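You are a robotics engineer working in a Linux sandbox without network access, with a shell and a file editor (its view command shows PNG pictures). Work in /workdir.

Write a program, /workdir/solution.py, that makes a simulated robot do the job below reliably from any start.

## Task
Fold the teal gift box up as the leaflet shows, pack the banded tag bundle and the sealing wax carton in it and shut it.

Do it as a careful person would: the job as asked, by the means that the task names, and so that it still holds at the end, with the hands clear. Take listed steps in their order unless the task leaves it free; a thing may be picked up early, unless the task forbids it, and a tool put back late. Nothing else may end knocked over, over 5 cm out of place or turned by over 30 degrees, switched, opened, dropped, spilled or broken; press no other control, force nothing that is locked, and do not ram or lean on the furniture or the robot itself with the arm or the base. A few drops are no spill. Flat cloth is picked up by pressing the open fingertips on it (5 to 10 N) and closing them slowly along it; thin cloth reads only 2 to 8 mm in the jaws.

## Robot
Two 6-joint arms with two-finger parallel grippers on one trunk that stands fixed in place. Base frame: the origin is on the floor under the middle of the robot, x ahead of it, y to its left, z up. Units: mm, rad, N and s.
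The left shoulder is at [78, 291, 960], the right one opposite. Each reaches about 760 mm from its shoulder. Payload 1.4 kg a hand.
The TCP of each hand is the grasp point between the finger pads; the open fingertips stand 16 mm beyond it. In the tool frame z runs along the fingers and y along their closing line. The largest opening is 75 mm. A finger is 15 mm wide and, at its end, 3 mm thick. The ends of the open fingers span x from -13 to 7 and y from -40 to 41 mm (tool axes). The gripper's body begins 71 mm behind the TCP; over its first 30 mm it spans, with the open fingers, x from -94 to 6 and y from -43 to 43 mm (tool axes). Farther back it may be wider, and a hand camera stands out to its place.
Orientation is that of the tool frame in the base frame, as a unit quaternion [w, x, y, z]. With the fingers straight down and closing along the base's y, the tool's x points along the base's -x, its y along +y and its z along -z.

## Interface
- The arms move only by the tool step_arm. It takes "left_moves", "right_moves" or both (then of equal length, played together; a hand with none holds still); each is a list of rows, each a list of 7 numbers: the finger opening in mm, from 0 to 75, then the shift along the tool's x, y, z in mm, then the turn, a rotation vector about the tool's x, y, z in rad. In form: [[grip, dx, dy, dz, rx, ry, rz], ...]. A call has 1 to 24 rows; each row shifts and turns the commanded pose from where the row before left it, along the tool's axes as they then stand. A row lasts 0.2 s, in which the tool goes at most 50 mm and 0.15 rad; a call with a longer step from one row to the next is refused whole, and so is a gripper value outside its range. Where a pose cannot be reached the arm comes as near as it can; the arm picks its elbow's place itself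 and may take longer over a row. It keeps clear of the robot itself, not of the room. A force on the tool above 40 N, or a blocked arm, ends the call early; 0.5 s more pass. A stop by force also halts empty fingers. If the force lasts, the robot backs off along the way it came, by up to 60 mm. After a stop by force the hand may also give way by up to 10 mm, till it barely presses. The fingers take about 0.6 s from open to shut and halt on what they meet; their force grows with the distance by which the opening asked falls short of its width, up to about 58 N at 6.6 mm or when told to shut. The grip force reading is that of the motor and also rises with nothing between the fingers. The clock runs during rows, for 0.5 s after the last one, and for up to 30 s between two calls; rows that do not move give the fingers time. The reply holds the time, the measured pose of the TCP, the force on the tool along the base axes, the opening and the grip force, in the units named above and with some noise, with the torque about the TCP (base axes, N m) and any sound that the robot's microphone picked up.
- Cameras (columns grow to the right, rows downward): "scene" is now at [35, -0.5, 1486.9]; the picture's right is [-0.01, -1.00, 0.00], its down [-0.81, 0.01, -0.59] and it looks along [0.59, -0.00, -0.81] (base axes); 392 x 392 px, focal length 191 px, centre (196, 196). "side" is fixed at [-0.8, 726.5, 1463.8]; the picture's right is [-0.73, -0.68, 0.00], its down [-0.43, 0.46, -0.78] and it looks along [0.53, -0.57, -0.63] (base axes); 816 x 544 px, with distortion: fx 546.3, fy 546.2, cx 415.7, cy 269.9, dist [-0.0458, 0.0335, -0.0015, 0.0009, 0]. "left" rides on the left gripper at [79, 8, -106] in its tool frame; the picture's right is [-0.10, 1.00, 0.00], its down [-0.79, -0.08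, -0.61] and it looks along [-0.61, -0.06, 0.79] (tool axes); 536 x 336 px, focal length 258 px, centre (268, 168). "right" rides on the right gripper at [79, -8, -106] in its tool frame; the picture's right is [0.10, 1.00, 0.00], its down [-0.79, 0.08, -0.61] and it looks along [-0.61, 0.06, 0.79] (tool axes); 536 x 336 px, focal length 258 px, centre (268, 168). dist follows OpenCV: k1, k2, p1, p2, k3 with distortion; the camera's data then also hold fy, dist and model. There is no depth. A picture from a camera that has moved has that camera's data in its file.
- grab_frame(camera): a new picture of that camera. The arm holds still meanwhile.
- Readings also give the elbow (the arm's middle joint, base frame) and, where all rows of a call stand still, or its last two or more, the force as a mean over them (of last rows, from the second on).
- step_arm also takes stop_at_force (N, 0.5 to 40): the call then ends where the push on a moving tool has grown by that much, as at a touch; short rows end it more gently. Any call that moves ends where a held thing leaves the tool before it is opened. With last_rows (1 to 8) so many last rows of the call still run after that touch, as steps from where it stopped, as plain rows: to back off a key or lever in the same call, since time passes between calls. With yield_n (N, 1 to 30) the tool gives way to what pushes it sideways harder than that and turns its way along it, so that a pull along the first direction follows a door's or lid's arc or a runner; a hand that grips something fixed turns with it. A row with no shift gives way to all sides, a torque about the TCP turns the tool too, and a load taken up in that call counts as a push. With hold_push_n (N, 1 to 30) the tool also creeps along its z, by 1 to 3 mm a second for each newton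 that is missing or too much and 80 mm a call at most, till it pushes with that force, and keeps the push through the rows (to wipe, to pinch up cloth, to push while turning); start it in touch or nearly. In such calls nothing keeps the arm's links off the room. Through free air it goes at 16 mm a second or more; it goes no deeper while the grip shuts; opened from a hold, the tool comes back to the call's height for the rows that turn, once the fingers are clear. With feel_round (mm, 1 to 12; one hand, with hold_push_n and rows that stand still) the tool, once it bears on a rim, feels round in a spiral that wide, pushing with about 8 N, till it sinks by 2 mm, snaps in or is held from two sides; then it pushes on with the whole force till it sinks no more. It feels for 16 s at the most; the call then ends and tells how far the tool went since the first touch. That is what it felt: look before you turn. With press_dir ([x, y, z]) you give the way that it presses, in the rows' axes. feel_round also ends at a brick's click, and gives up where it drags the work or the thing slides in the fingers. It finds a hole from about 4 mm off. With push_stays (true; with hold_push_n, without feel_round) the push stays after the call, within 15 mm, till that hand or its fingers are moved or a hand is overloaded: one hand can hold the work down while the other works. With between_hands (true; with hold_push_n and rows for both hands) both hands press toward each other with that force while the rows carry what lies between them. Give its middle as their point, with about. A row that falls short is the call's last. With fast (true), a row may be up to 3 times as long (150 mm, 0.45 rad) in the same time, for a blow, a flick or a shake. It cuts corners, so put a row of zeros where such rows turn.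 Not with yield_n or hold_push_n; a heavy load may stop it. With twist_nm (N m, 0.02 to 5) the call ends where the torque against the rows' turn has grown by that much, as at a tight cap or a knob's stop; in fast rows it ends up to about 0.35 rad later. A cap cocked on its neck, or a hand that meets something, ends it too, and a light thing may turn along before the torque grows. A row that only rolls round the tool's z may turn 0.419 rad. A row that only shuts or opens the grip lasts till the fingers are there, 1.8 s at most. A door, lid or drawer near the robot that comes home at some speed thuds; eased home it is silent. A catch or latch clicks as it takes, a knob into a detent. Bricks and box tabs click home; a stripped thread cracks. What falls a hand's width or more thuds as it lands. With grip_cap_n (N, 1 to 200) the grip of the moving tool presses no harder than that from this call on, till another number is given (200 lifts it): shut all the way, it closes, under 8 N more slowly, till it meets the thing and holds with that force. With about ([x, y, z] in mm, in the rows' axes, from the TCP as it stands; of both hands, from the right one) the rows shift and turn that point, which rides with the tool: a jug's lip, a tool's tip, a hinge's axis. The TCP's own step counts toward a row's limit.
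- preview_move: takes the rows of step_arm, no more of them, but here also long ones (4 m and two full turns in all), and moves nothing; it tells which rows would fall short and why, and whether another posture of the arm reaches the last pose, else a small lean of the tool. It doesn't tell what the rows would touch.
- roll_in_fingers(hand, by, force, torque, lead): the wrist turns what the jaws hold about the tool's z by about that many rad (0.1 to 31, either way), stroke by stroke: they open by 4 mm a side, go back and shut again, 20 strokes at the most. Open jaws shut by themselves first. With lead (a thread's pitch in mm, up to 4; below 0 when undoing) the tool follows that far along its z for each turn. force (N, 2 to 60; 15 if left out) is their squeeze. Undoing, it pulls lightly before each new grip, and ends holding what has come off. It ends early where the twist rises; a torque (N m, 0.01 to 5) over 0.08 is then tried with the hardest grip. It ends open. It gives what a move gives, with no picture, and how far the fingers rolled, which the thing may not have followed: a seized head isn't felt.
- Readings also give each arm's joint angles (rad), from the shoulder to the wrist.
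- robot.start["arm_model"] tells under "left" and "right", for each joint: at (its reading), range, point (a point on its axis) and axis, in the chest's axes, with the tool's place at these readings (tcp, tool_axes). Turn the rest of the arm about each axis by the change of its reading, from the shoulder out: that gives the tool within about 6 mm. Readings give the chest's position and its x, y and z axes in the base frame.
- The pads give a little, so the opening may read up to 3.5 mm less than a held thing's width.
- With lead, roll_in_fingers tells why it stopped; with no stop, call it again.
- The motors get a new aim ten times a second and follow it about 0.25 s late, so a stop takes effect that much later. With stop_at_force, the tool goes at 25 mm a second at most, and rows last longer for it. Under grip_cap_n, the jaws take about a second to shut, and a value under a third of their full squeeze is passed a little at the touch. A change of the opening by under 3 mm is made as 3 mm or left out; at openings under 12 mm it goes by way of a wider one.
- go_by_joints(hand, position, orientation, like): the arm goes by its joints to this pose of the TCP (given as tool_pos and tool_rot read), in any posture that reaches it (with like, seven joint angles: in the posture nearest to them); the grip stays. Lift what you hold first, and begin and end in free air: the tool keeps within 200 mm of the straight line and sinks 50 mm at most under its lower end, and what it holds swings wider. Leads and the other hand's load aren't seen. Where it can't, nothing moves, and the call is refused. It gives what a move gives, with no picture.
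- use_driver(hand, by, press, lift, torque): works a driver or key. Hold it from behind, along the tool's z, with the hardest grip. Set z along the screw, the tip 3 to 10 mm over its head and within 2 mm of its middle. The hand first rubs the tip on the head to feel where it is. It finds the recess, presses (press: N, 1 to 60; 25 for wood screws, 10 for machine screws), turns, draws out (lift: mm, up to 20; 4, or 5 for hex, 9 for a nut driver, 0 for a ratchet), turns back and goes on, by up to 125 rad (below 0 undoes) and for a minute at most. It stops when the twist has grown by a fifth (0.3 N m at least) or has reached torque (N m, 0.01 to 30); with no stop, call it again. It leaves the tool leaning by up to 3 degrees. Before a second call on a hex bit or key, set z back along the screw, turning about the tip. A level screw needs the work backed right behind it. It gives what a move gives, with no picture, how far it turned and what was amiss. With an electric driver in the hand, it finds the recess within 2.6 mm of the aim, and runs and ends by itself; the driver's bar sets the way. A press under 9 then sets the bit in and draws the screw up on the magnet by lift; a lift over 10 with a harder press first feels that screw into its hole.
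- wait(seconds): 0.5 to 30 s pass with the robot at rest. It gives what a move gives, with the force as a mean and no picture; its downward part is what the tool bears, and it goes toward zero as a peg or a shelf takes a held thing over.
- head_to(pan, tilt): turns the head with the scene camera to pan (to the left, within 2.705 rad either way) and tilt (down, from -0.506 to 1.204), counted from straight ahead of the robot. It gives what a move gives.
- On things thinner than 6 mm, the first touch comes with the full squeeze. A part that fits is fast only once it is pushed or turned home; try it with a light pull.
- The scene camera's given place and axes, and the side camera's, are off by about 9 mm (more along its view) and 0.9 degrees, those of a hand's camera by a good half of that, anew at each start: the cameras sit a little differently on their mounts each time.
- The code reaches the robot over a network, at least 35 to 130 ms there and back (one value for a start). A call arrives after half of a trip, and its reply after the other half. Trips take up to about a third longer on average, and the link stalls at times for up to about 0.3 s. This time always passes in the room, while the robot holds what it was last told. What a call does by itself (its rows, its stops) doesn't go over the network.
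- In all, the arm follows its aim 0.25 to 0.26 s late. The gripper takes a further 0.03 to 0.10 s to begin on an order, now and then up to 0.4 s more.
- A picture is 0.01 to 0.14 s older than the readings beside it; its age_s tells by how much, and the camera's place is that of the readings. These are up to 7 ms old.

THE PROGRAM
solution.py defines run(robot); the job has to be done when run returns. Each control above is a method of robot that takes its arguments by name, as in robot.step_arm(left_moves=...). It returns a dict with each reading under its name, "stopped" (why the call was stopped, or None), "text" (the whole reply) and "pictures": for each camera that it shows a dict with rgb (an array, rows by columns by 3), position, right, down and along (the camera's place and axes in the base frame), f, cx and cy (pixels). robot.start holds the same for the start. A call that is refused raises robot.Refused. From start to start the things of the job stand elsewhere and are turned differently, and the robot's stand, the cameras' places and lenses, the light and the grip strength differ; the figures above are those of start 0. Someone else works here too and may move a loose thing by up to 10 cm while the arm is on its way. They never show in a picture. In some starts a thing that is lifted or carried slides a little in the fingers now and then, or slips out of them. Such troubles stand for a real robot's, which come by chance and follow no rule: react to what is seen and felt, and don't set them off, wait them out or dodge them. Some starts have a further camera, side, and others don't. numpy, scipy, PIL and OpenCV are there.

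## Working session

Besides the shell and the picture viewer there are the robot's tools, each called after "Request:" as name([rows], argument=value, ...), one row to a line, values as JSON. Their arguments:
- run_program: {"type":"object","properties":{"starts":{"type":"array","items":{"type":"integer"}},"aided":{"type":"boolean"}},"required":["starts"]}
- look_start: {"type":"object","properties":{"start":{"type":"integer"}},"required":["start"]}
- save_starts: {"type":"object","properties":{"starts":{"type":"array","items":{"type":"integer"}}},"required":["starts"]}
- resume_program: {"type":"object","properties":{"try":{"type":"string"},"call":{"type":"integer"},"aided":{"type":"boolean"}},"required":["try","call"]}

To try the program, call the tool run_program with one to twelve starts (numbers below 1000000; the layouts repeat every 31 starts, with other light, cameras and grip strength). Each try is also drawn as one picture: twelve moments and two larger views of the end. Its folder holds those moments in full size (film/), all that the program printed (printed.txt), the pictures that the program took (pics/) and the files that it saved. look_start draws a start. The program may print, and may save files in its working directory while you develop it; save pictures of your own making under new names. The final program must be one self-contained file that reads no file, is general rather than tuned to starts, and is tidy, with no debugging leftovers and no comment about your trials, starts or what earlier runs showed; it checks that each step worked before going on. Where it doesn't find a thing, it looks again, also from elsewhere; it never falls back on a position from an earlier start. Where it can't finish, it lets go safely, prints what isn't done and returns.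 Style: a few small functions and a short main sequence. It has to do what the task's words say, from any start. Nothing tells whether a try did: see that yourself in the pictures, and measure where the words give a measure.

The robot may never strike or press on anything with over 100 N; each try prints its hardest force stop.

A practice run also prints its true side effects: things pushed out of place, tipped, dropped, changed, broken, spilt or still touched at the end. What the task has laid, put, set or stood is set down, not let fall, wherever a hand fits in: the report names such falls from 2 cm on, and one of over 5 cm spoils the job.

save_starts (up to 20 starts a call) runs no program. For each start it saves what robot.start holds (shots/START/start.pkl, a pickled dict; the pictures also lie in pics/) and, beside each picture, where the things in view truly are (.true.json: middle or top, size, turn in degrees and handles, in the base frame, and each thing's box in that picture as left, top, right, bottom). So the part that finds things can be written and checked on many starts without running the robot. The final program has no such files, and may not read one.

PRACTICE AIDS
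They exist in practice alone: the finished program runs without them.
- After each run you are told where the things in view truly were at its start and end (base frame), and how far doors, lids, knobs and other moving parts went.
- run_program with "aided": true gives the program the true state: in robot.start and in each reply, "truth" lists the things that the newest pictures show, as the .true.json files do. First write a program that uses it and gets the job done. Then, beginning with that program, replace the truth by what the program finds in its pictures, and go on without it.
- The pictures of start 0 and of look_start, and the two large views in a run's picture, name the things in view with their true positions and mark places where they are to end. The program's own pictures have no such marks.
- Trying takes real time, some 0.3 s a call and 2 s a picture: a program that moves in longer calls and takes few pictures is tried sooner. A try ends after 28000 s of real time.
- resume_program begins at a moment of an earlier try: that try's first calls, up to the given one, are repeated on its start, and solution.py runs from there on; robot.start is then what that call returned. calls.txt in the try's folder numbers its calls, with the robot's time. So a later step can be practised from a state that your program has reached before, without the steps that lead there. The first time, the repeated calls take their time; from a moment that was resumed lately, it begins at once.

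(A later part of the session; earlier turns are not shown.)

```bash
cd /workdir; wc -l src/*.py
```

```text
   198 src/a_geo.py
    89 src/b_box.py
   335 src/c_see.py
   297 src/d_move.py
    99 src/e_find.py
   291 src/f_plan.py
   217 src/g_fold.py
   158 src/h_front.py
   194 src/i_pack.py
   163 src/j_shut.py
    85 src/k_main.py
  2126 total
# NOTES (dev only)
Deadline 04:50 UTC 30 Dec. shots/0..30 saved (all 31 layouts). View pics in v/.
```

```bash
cd /workdir; cat src/g_fold.py
```

```text
# ---------------------------------------------------------------- creasing panels with one hand

# The crease's middle, the heading outward, the panel's length, the angle to fold to, and the angle that has to stay.
FOLDS = {'far': ((94, 0), 0, 51.2, 150, 78), 'near': ((-94, 0), 180, 51.2, 150, 78),
         'inner': ((0, -144.3), -90, 47.7, 90, 37), 'top': ((0, -137.6), -90, 54.4, 168, 88), 'flap': ((0, 300.6), 90, 42.4, 110, 55),
         'far wing': ((89.6, 235), 0, 42.9, 168, 87), 'near wing': ((-89.6, 235), 180, 42.9, 168, 87)}


DIP = -3.3          # the tilt at which both open fingertips should meet the table
PAIR = ('top', 'inner')
ON_STRIP, PLATEAU, WRENCH = 3, 20, 22


def bent(rig, name):
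    """How far a panel stands up; the two creases at the top of the front wall count as one."""
    angles = rig.belief.angles()
    return sum(angles[one] for one in (PAIR if name in PAIR else [name]))


def expect_all(rig, angles, spread):
    for name, angle in angles.items():
        rig.belief.expect(name, angle, spread)


def expect_bent(rig, name, angle, spread):
    if name not in PAIR:
        return rig.belief.expect(name, angle, spread)
    share = .5 if name == 'top' else .1
    expect_all(rig, {'top': angle * share}, 1 + .3 * share * angle)
    expect_all(rig, {'inner': angle * (1 - share)}, 6 + .35 * angle)
    rig.belief.learn(lambda x: x[Belief.ANGLE + CREASES.index('top'):][:2].sum(), angle, spread)
    rig.belief.loosen(('near', 'far', 'near front ear', 'far front ear'), 2)


def lift_aims(at, angle, length, goal, tilt, dip, most):
    """One finger pins the card inside the crease, the other clamps the panel's edge, and the hand tips about the first."""
    edge = length * cos(angle) + HALF * sin(angle)
    inset = min((67 if angle < 12 else 69) - edge, most)
    wide, grip = min(75, inset + edge + 9), inset * cos(tilt) + length * max(cos(goal - tilt), 0) + HALF

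    def pinned(tilt, force, grip=grip, pace=40, width=inset + edge):
        return at(-inset, 2, tilt, width, -1, (0, -force), pace, grip)
    down = pinned(dip, 25, None, width=wide)
    return dict(above=[at(9 - inset, 70, 0, wide, -1)], land=[at(9 - inset, 28, dip, wide, -1), *landing(down)], level=still(down, 2),
                grip=still(pinned(dip + 1.2 * (angle > 12), 25), 6),
                fold=[pinned(dip + 3, 25), pinned(tilt, 25, pace=22), *still(pinned(tilt, 25), 3)],
                free=[pinned(tilt, 22, 75), pinned(tilt - 5, 12, 75), at(-inset, 7, tilt - 10, 75, -1), at(-inset - 4, 70, 5, 75, -1)])


def overfold_aims(at, angle, length, goal):
    """One finger pins the card far inside the crease; the other draws the standing panel over, its tip on an arc."""
    inset = min(max(52, length + 3), 68 - length * cos(angle) - HALF * sin(angle))
    arc = [(inset + .58 * inset * cos(a) + HALF * sin(a), .58 * inset * sin(a) - HALF * cos(a) - HALF) for a in np.linspace(58, goal, 9)]
    arc = [(np.degrees(np.arctan2(z, x)), min(np.hypot(x, z), 75)) for x, z in arc]
    way = [tuple(np.array((3, 75)) * (1 - t) + np.array(arc[0]) * t) for t in (.33, .67)] + arc

    def pinned(tilt, width, force, pace=40):
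        return at(-inset, 2, tilt, width, -1, (0, -force), pace, width - 1.5 * (force > 20 and width < 72))
    return dict(above=[at(-inset, 70, 3, 75, -1)], land=landing(pinned(3, 75, 20)),
                fold=[pinned(*step, 21 + i, 15) for i, step in enumerate(way[:7])],
                more=[pinned(*step, 27, 25) for step in way[7:]] + still(pinned(*way[-1], 27), 13),
                free=[pinned(*way[7], 18), pinned(*way[4], 10), pinned(15, 75, 4), at(-inset, 10, 10, 75, -1), at(-inset, 70, 5, 75, -1)])


def wrench_aims(at, angle, length):
    """The jaws stand the inner wall up, lie flat on it and drag it upward, which breaks the crease on the other side of the strip too."""
    inset = 68 - length * cos(angle) - HALF * sin(angle)

    def pinned(tilt, fold, force=25, grip=None):
        return at(-inset, 2, tilt, inset * cos(tilt) + length * cos(fold - tilt) + HALF, -1, (0, -force), grip=grip)
    down = at(-inset, 2, 3, 75, -1, (0, -20))
    return dict(above=[down.eased(0, 0, 68)], land=landing(down),
                fold=[pinned(9, 48), pinned(min(PLATEAU, 15), 62), pinned(PLATEAU, 80), pinned(PLATEAU, 96), *still(pinned(PLATEAU, 94 + PLATEAU), 2)],
                more=still(pinned(42, 132, grip=14), 3),
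                free=[pinned(42, 132, 22, 75), pinned(37, 127, 12, 75), at(-inset, 7, 30, 75, -1), at(-inset - 4, 70, 5, 75, -1)])


def fold_move(rig, name, wrench=False):
    origin, heading, length, goal, _ = FOLDS[name]
    lifting = not wrench and (bent(rig, name) < 38 or name == 'inner')

    def build(along, pitch, flip, less, dip=DIP):
        at, angle = across(origin, heading, along, pitch, flip), bent(rig, name)
        if lifting:
            return lift_aims(at, angle, length, goal, 44 - less, dip, ON_STRIP if name == 'inner' and angle < 20 else 30)
        return wrench_aims(at, angle, length) if wrench else overfold_aims(at, angle, length, goal)
    slides = (0, -15, 15) if 'wing' in name else (0, -25, 25) if name in PAIR else (0, -35, 35)
    touches = [other for other in PANELS if name in lineage(other)] + lineage(name)[1:2 + (name == 'inner')]
    return Move(rig, LEFT, build, touches, along=(slides, .0004),
                pitch=(range(-20, 21, 10), .003) if bent(rig, name) < 12 else PITCHES, flip=FLIPS, less=((0, 8, 15) if lifting else (0,), .002))


def level(move, dip):
    """Tips the hand till the outer finger rests on the table too."""
    for _ in range(4):
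        if dip != DIP:
            move.aims = move.build(**move.option, dip=dip)
            move.do('level')
        if move.rig.outer_share(move.hand, move.aims['level'][0]) > .1:
            return
        dip -= 1.2


def fold(rig, name, wishes=list):
    """Folds a panel again and again till it stays far enough up."""
    goal, enough = FOLDS[name][3:]
    misses = 0
    for cycle in range(12):
        before = bent(rig, name)
        if before > enough - 1.5 * misses * (before > enough - 8):
            return
        move = fold_move(rig, name)
        make_room(rig, [move], wishes, .02 if cycle else .05)
        move.begin()
        done = move.do('above', 'land', grip_cap_n=200)
        if done and 'grip' in move.aims:
            if before < 28:
                level(move, DIP - misses % 3)
            squeeze = min(15 + 1.5 * misses, 19) if before < 28 or name == 'inner' else 26
            move.do('grip', grip_cap_n=squeeze - 2)
            done = move.do('fold', 'free', grip_cap_n=squeeze)
            expect_bent(rig, name, min(1.2 * before + 18, SET * goal), 15)
        elif done:
            done = move.do('fold', 'more', 'free', grip_cap_n=45)
            expect_bent(rig, name, max(before, SET * goal), 12)
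        if not done:
            rig.go({move.hand: [aim.eased() for aim in move.aims['free'][-2:]]}, grip_cap_n=200)
        sight(rig, move.hand, 7, 2.5)
        misses += bent(rig, name) < before + 4
    if bent(rig, name) < enough - 8:
        raise Trouble(f'the {name} crease does not stay folded')


def fold_top(rig, wishes=list):
    """Of two creases so close together, the first to give would take all of the fold; so each is broken by a move of its own."""
    fold(rig, 'inner', wishes)
    move = fold_move(rig, 'inner', True)
    make_room(rig, [move], wishes, .02)
    move.begin()
    move.do('above', 'land', grip_cap_n=200)
    move.do('fold', 'more', grip_cap_n=WRENCH)
    move.let_go()
    expect_bent(rig, 'top', 72, 15)
    sight(rig, move.hand, 7, 2.5)
    fold(rig, 'top', wishes)


# ---------------------------------------------------------------- the ears

EARS = {'front': (RIGHT, -1, 148, 76), 'back': (LEFT, 1, 160, 84)}      # the hand, the sign of v, the angle to fold to, the angle that has to stay


def ear_aims(frames, name, rest, steps, axes):
    """The edge of one open finger swings the ear in; then the jaws squeeze it toward the side wall."""
    side, t = PANELS[name][0], EARS[name.split()[1]][1]
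    s, push, squeeze = 1 if side == 'far' else -1, [], []
    outer = np.sign(axes[0, 1]) * s
    point, balls = (0, -outer * 31, TIP), hand_balls(62)[BULK:]
    finger = (balls[balls[:, 1] * outer < 0, :3] - point) @ axes.T
    finger = finger[finger[:, 2] < 22]
    for angle in steps:
        along, inward = t * frames[angle][name][:3, 1], frames[angle][name][:3, 2]
        lead = finger[(finger @ (inward - .3 * along)).argmax()]
        aim, back = touching(frames[angle], name, (118 * s, t * (83.3 + 45 - lead @ along)), axes, 62, point)
        if not push:
            push.append(aim.shifted(*12 * back))
        if angle <= max(110, rest):
            push.append(aim.but(push=-back * 1.3 * np.clip(1.5 * (angle - rest), 0, .65 * angle + 8) / 45, pace=15))
            continue
        for _ in range(2):
            other = aim.balls()[BULK:][outer * hand_balls(round(aim.opening))[BULK:, 1] > 0]
            width = np.clip(aim.opening - panel_gap(other, frames[angle], side), 4, 62)
            aim = aim.but(opening=width, point=(0, -outer * width / 2, TIP), pace=15)
        squeeze.append(aim)
    return dict(above=[push[0].shifted(0, 0, 52)], down=push[:1], push=push[1:], squeeze=squeeze + still(squeeze[-1], 10),
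                free=[aim.eased() for aim in (*squeeze[::-1], *push[:0:-1][:2])] + [push[-2].eased(0, 0, 55)])


def ear_move(rig, name):
    (hand, t, last, _), s = EARS[name.split()[1]], 1 if 'far' in name else -1

    @lru_cache(None)
    def swung(angles):
        rest = dict(angles)[name]
        steps = [rest] + [a for a in (25, 50, 70, 90, 110, 122, 135, 148) if rest + 5 < a < last - 4] + [last]
        return {a: panel_frames({**dict(angles), name: a}) for a in steps}, rest, steps

    def build(flip, yaw, lean, pitch):
        frames, rest, steps = swung(tuple(rig.belief.angles().items()))
        return ear_aims(frames, name, rest, steps, hand_axes(180 - 180 * flip + yaw, lean, yaw, pitch))
    holder = press_move(rig, OTHER[hand], [(0, -45 * t), (-40 * s, -45 * t), (-40 * s, 0)], 13)
    return Move(rig, hand, build, (name, PANELS[name][0]), holder=holder, flip=((0, 1), .02 * (t < 0)), yaw=((0, -22, 22), .001),
                lean=((0, -10, 12), .002), pitch=((0, -15, 15, -30, 30), .0015))


def fold_ears(rig, names, wishes=list):
    for name in names:
        (_, _, last, enough), side, tried = EARS[name.split()[1]], PANELS[name][0], []
        for attempt in range(4):
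            if rig.belief.angles()[name] > enough - 2 * attempt:
                break
            move = ear_move(rig, name)
            move.costs[tried] += .03
            make_room(rig, [move], wishes, .02 - .03 * attempt)
            move.begin()
            tried.append(move.number)
            move.do('above', 'down', 'push', 'squeeze', grip_cap_n=14)
            reached = move.lag('squeeze') < 10
            move.let_go()
            rig.belief.expect(name, SET * last if reached else rig.belief.angles()[name], 14 if reached else 25)
            rig.belief.expect(side, rig.belief.angles()[side], 3)
            move.holder.let_go()
            sight(rig, move.hand)
        if rig.belief.angles()[name] < enough - 10:
            raise Trouble(f'the {name} does not stay folded in')
```

```bash
cd /workdir; cat src/h_front.py src/k_main.py
```

```text
# ---------------------------------------------------------------- the front wall

FRONT = ('front', 'top', 'inner')
LOCKED = {'near': 90, 'far': 90, 'near front ear': 90, 'far front ear': 90, 'front': 90, 'top': 86, 'inner': 94}

# Strokes of two open, leaning fingers, 0.6 s a line: the lower fingertip's place (inward from the front crease, and up),
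# the hand's tilt, its opening, and its push inward and down.
RAISE = [(-88, -1, 54, 75, 0, 1), (-70, -1, 54, 75, .5, 1), (-52, -1, 54, 75, 1.5, 1), (-40, 6, 54, 75, 2, 0), (-28, 16, 52, 75, 2.5, -1),
         (-14, 24, 50, 75, 3.5, -1.5), (-1, 27, 48, 75, 5, -1)]
# The roll, in legs. The wall is let out a little while the hand bears down, so that the ears sink and don't slip away.
ROLL = [[(-18.6, 21, 48, 75, 0, 0), (-7.2, 24.2, 51, 75, 1.8, -1.6), (-.8, 25, 43, 75, 3.4, -2)],
        [(.6, 25, 36, 55, 5.3, -.4), (-.7, 21.4, 36, 46, 4, 2.8)],
        [(-10, 20, 41, 45, 1, 6.4), (-16, 20, 37, 41.5, 1.8, 8.3)],
        [(-14.3, 20, 28, 36, 2.7, 7.9), (-8.2, 19, 10.5, 34, 3.8, 6.2)],
        [(-3.4, 21, 3, 29, 5.5, 5.7), (1.3, 19.4, 2, 25, 5, 4.4), (-1.4, 14, 11.5, 0, 3.3, 4.2)],
        [(-1.4, 19, 13, 0, 3, 4), (-1.4, 24.6, 2.5, 0, 3, 5), (-1.4, 19, -9, 0, 1.2, 4.8)]]


def front_move(rig, side, rolling=True):
    """The lower of two leaning fingers pushes the front wall up while a side wall is held upright.
    In the roll, the upper finger then turns the inner wall down over the ears."""
    def build(**option):
        at = across((0, -86.6), 90, **option)

        def stroke(*lines):
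            return [at(x, z + HALF, tilt, width, -1, (inward, -down), grip=width * (width > 14))
                    for a, b in zip(lines, lines[1:]) for x, z, tilt, width, inward, down in np.linspace(a, b, 4)[1:]]
        above, ready = at(-86, 64, 52, 75, -1), (-39, 23, 48, 75, 0, 0)
        out = [at(-14, 24, 48, 75, -1, pace=20), at(-45, 26, 48, 75, -1), at(-76, 34, 52, 75, -1), above]
        if not rolling:
            swing = stroke((-92, 8, 54, 75, 0, 0), *RAISE)
            return dict(above=[above], near=[at(-96, 45, 54, 75, -1), at(-92, 8, 54, 75, -1, pace=20)], low=swing[:9],
                        swing=swing[9:] + still(swing[-1], 9), out=out)
        legs = {k: stroke(before[-1], *leg) for k, (before, leg) in enumerate(zip([[ready], *ROLL], ROLL))}
        return {'above': [above], 'near': [at(-78, 26, 50, 75, -1), at(*ready[:4], -1, pace=20)], **legs, 'out': out,
                'free': [*still(at(3, 19, 0, 44), 2), at(3, 76, 0, 44)]}
    folds = {**dict.fromkeys(('above', 'near', 'low', 'out'), {'front': 45 if rolling else 15, 'top': 45, 'inner': 45}),
             **dict.fromkeys((0, 'swing'), {**LOCKED, 'top': 45, 'inner': 45}), **dict.fromkeys((1, 2, 3, 4, 5, 'free'), LOCKED)}
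    return Move(rig, RIGHT, build, ('base', *FRONT), folds, pinch_move(rig, LEFT, 20, ((0, 20, 40), 0), (0,), [side]),
                along=((0, -12, 12), .001), pitch=(range(-40, 41, 10), .002), flip=FLIPS)


def hoist_move(rig):
    """The jaws take the standing inner wall and hoist the front wall by it, while the base is held down."""
    def build(tilt, **option):
        at, rest = across((0, 0), 90, **option), bent(rig, 'top')

        def on_wall(front, width, force=0, radius=14, grip=None):
            lean = max(90 - rest - front, tilt)
            half = (90 - lean - front) / 2
            _, v, z = apply(panel_frames({'front': front, 'top': half, 'inner': half})['inner'], (0, -144.3 - radius, 0))
            return at(v, z, lean, width, push=(force * sin(front), force * cos(front)), pace=14, grip=grip)
        start, swing = rig.belief.angles()['front'], [on_wall(front, 3, force, grip=0) for front, force in ((20, 5), (42, 5), (66, 5))]
        return dict(above=[on_wall(start, 40, radius=70)], down=[on_wall(start, 40).but(pace=30)], grip=still(on_wall(start, 3, grip=0), 5),
                    swing=swing + still(swing[-1], 10), free=[on_wall(30, 3, grip=0), *still(on_wall(30, 50), 2), on_wall(30, 50, radius=70).but(pace=30)])
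    folds = {stage: {'front': front, 'top': 20, 'inner': 20} for stage, front in (('swing', 60), ('free', 30))}
    return Move(rig, RIGHT, build, FRONT, folds, press_move(rig, LEFT, [(0, -30), (0, -10), (0, 10)], 17),
                along=((0, -25, 25), .0005), pitch=(range(-40, 41, 10), .002), flip=FLIPS, tilt=((-10, 0, 8), 0))


def hoist_front(rig):
    move = hoist_move(rig)
    make_room(rig, [move], lambda: front_moves(rig), .02)
    move.begin()
    move.do('above', 'down', grip_cap_n=200)
    move.do('grip', grip_cap_n=25)
    move.do('swing', brace=.7)
    move.let_go()
    move.holder.let_go()
    rig.belief.expect('front', 30, 10)
    expect_bent(rig, 'top', bent(rig, 'top') - 3, 7)
    sight(rig, RIGHT, 5, 2.5)


def click_move(rig, along=0):
    def build(flip, pitch, lean):
        aim = Aim((along, -83.3, 54 + 7.5 * abs(sin(pitch))), hand_axes(180 * flip, lean, 0, pitch), 36, push=(0, 0, -24), pace=8)
        return dict(above=[aim.eased(0, 0, 28)], press=landing(aim) + still(aim, 4),
                    harder=still(aim.but(push=(0, 0, -31)), 4), free=[aim.eased(), aim.eased(0, 0, 28)])
    return Move(rig, LEFT, build, CREASES, flip=FLIPS, pitch=PITCHES, lean=(range(-20, 21, 10), .004))


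def see_front_open(rig, move):
    """Takes both hands off a front wall that has sprung back; the side that was held stays upright."""
    move.do('out', grip_cap_n=200) or move.do('out')
    move.holder.let_go()
    held, other = (SIDES[move.holder.option['side'] * s] for s in (1, -1))
    expect_all(rig, {'near front ear': 79, 'far front ear': 79, held: 81}, 4)
    rig.belief.expect(other, 77, 6)
    rig.belief.expect('front', 49, 6)
    expect_bent(rig, 'top', 92, 8)
    sight(rig, RIGHT, 6, 3)


def raise_front(rig, side):
    """Stands the front wall up against the ears, so that its crease keeps it half up."""
    move = front_move(rig, side, False)
    move.begin()
    move.do('above', 'near', 'low', 'swing', brace=.7, grip_cap_n=200)
    see_front_open(rig, move)


def roll_over(rig, side):
    """Turns the inner wall down, steering the soft arm by where its lower fingertip has got to; tells whether the wall stays."""
    move, trim = front_move(rig, side), np.zeros(3)
    move.begin()
    move.do('above', 'near', grip_cap_n=32)
    for leg in range(len(ROLL)):
        end = move.aims[leg][-1]
        move.aims[leg] = [aim.shifted(*trim) for aim in move.aims[leg]]
        move.do(leg, brace=.7, grip_cap_n=32 if leg < len(ROLL) - 1 else 200)
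        width = rig.arms[RIGHT].width
        off = rig.off_aim(RIGHT, end.but(point=(0, np.copysign(width / 2, end.point[1]), TIP))) * (0, 1, 1)
        trim -= (0, .4, .55) * np.clip(off, -15, 15)
        if off[2] > 22 or leg == 4 and width > 31:
            break
    if not 6 < width < 14:
        move.aims['out'].insert(0, move.aims[leg][-1].eased().but(grip=min(width + 20, 75)))
        see_front_open(rig, move)
        return False
    move.let_go()
    move.holder.let_go()
    expect_all(rig, LOCKED, 4)
    sight(rig, RIGHT, 6, 3)
    return rig.belief.angles()['front'] > 78 and bent(rig, 'top') > 155


def click_home(rig):
    """Presses on the top of the front wall till both tabs have clicked into the base."""
    for attempt, along in enumerate((0, -45, 45)):
        if rig.heard.count('click') < 2:
            move = click_move(rig, along)
            move.begin()
            move.do('above', 'press', *['harder'] * (attempt > 0), 'free') or move.let_go()
            sight(rig, move.hand)
    return 'click' in rig.heard


def front_moves(rig):
    return [front_move(rig, side) for side in SIDES]


def lock_front(rig):
    """Each stroke tips the side that is not held outward, so the sides are held in turn."""
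    rig.heard, side = '', 0
    for attempt in range(9):
        fold(rig, 'front', lambda: front_moves(rig))
        make_room(rig, front_moves(rig), enough=.02 - .01 * attempt)
        side = -side or min(SIDES, key=lambda one: front_move(rig, one).fitness(rig.belief.place[None])[0])
        if not attempt or rig.belief.angles()['front'] < 37:
            raise_front(rig, side)
        elif roll_over(rig, side) and click_home(rig):
            expect_all(rig, LOCKED, 1)
            rig.belief.fixed = tuple(LOCKED)
            return
    raise Trouble("the inner wall does not lock")


# ---------------------------------------------------------------- the job

# Where each hand hovers to learn its own errors from the flat blank: u, v, height, roll.
VIEWS = {RIGHT: [(-40, -130, 110, 0), (30, -120, 70, 55), (-80, -90, 65, -55)],
         LEFT: [(-20, 60, 110, 0), (0, 210, 80, -50), (0, -60, 70, 50), (50, 20, 65, -65)]}


def view_move(rig, hand, u, v, height, roll):
    heading = bearing(rig, hand, u, v)

    def build(lean, nearer):
        return dict(above=[Aim((u - nearer * cos(heading), v - nearer * sin(heading), height), hand_axes(heading + 90 + roll, lean, heading), 75)])
    return Move(rig, hand, build, lean=(range(0, 46, 5), .001), nearer=((0, -40, 40, 80, 120), .0004))


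def survey(rig):
    rig.table = Table(rig, search(rig, (450, 170, 5), (190, 210, 54)))
    for hand, views in VIEWS.items():
        for view in views:
            view_move(rig, hand, *view).begin()
        rig.park(hand)
    picture = rig.picture('scene')
    rig.table = Table(rig, picture if rig.look('scene', picture) else search(rig, rig.belief.place.copy(), (112, 112, 36)))


def fold_sides(rig):
    first, second = sorted(SIDES.values(), key=lambda name: -fold_move(rig, name).fitness(rig.belief.place[None])[0])
    fold(rig, first, lambda: [fold_move(rig, second)])
    fold(rig, second, lambda: [*front_moves(rig), fold_move(rig, 'top')])
    fold(rig, first)


def fold_front(rig):
    ears = [name for name in CREASES if name.endswith(' ear')]
    make_room(rig, [ear_move(rig, name) for name in ears], lambda: [*front_moves(rig), fold_move(rig, 'top')], .03)
    fold_ears(rig, ears, lambda: [*front_moves(rig), fold_move(rig, 'top')])
    fold(rig, 'top', lambda: front_moves(rig))
    lock_front(rig)


def fold_lid(rig):
    names = ['flap', 'far wing', 'near wing', 'far wing']
    for i, name in enumerate(names):
        fold(rig, name, lambda: [fold_move(rig, later) for later in names[i + 1:3]])


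def pack_box(rig):
    pack(rig, lambda: lid_moves(rig))


def shut_box(rig):
    fold_lid(rig)
    fold_ears(rig, ['far back ear', 'near back ear'])
    make_room(rig, [lift_move(rig), *lid_moves(rig)], enough=.05)
    shut(rig)


def withdraw(rig):
    """Eases off, opens the jaws and takes both hands away."""
    for hand in HANDS:
        T = rig.tool(hand)
        here = Aim(apply(T, FINGERTIPS), T[:3, :3], min(rig.arms[hand].width + 15, 75))
        rig.go({hand: [here, here]}, pose(), grip_cap_n=200)
        rig.rise(hand, 110)
    rig.park(*HANDS)


STEPS = [('find the blank', survey), ('fold up the sides', fold_sides), ('fold in the ears and lock the front wall', fold_front),
         ("fold up the lid's wings and flap", fold_lid), ('pack the tag bundle and the wax carton', pack_box), ('shut the box', shut_box)]


def run(robot):
    rig = Rig(robot)
    for done, (_, step) in enumerate(STEPS):
        try:
            step(rig)
        except Exception as trouble:
            print(f'Stopped: {trouble}. Not done:', '; '.join(name for name, _ in STEPS[done:]) + '.')
            break
    else:
        print('The box is folded, packed and shut.')
    with suppress(Exception):
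        withdraw(rig)
```

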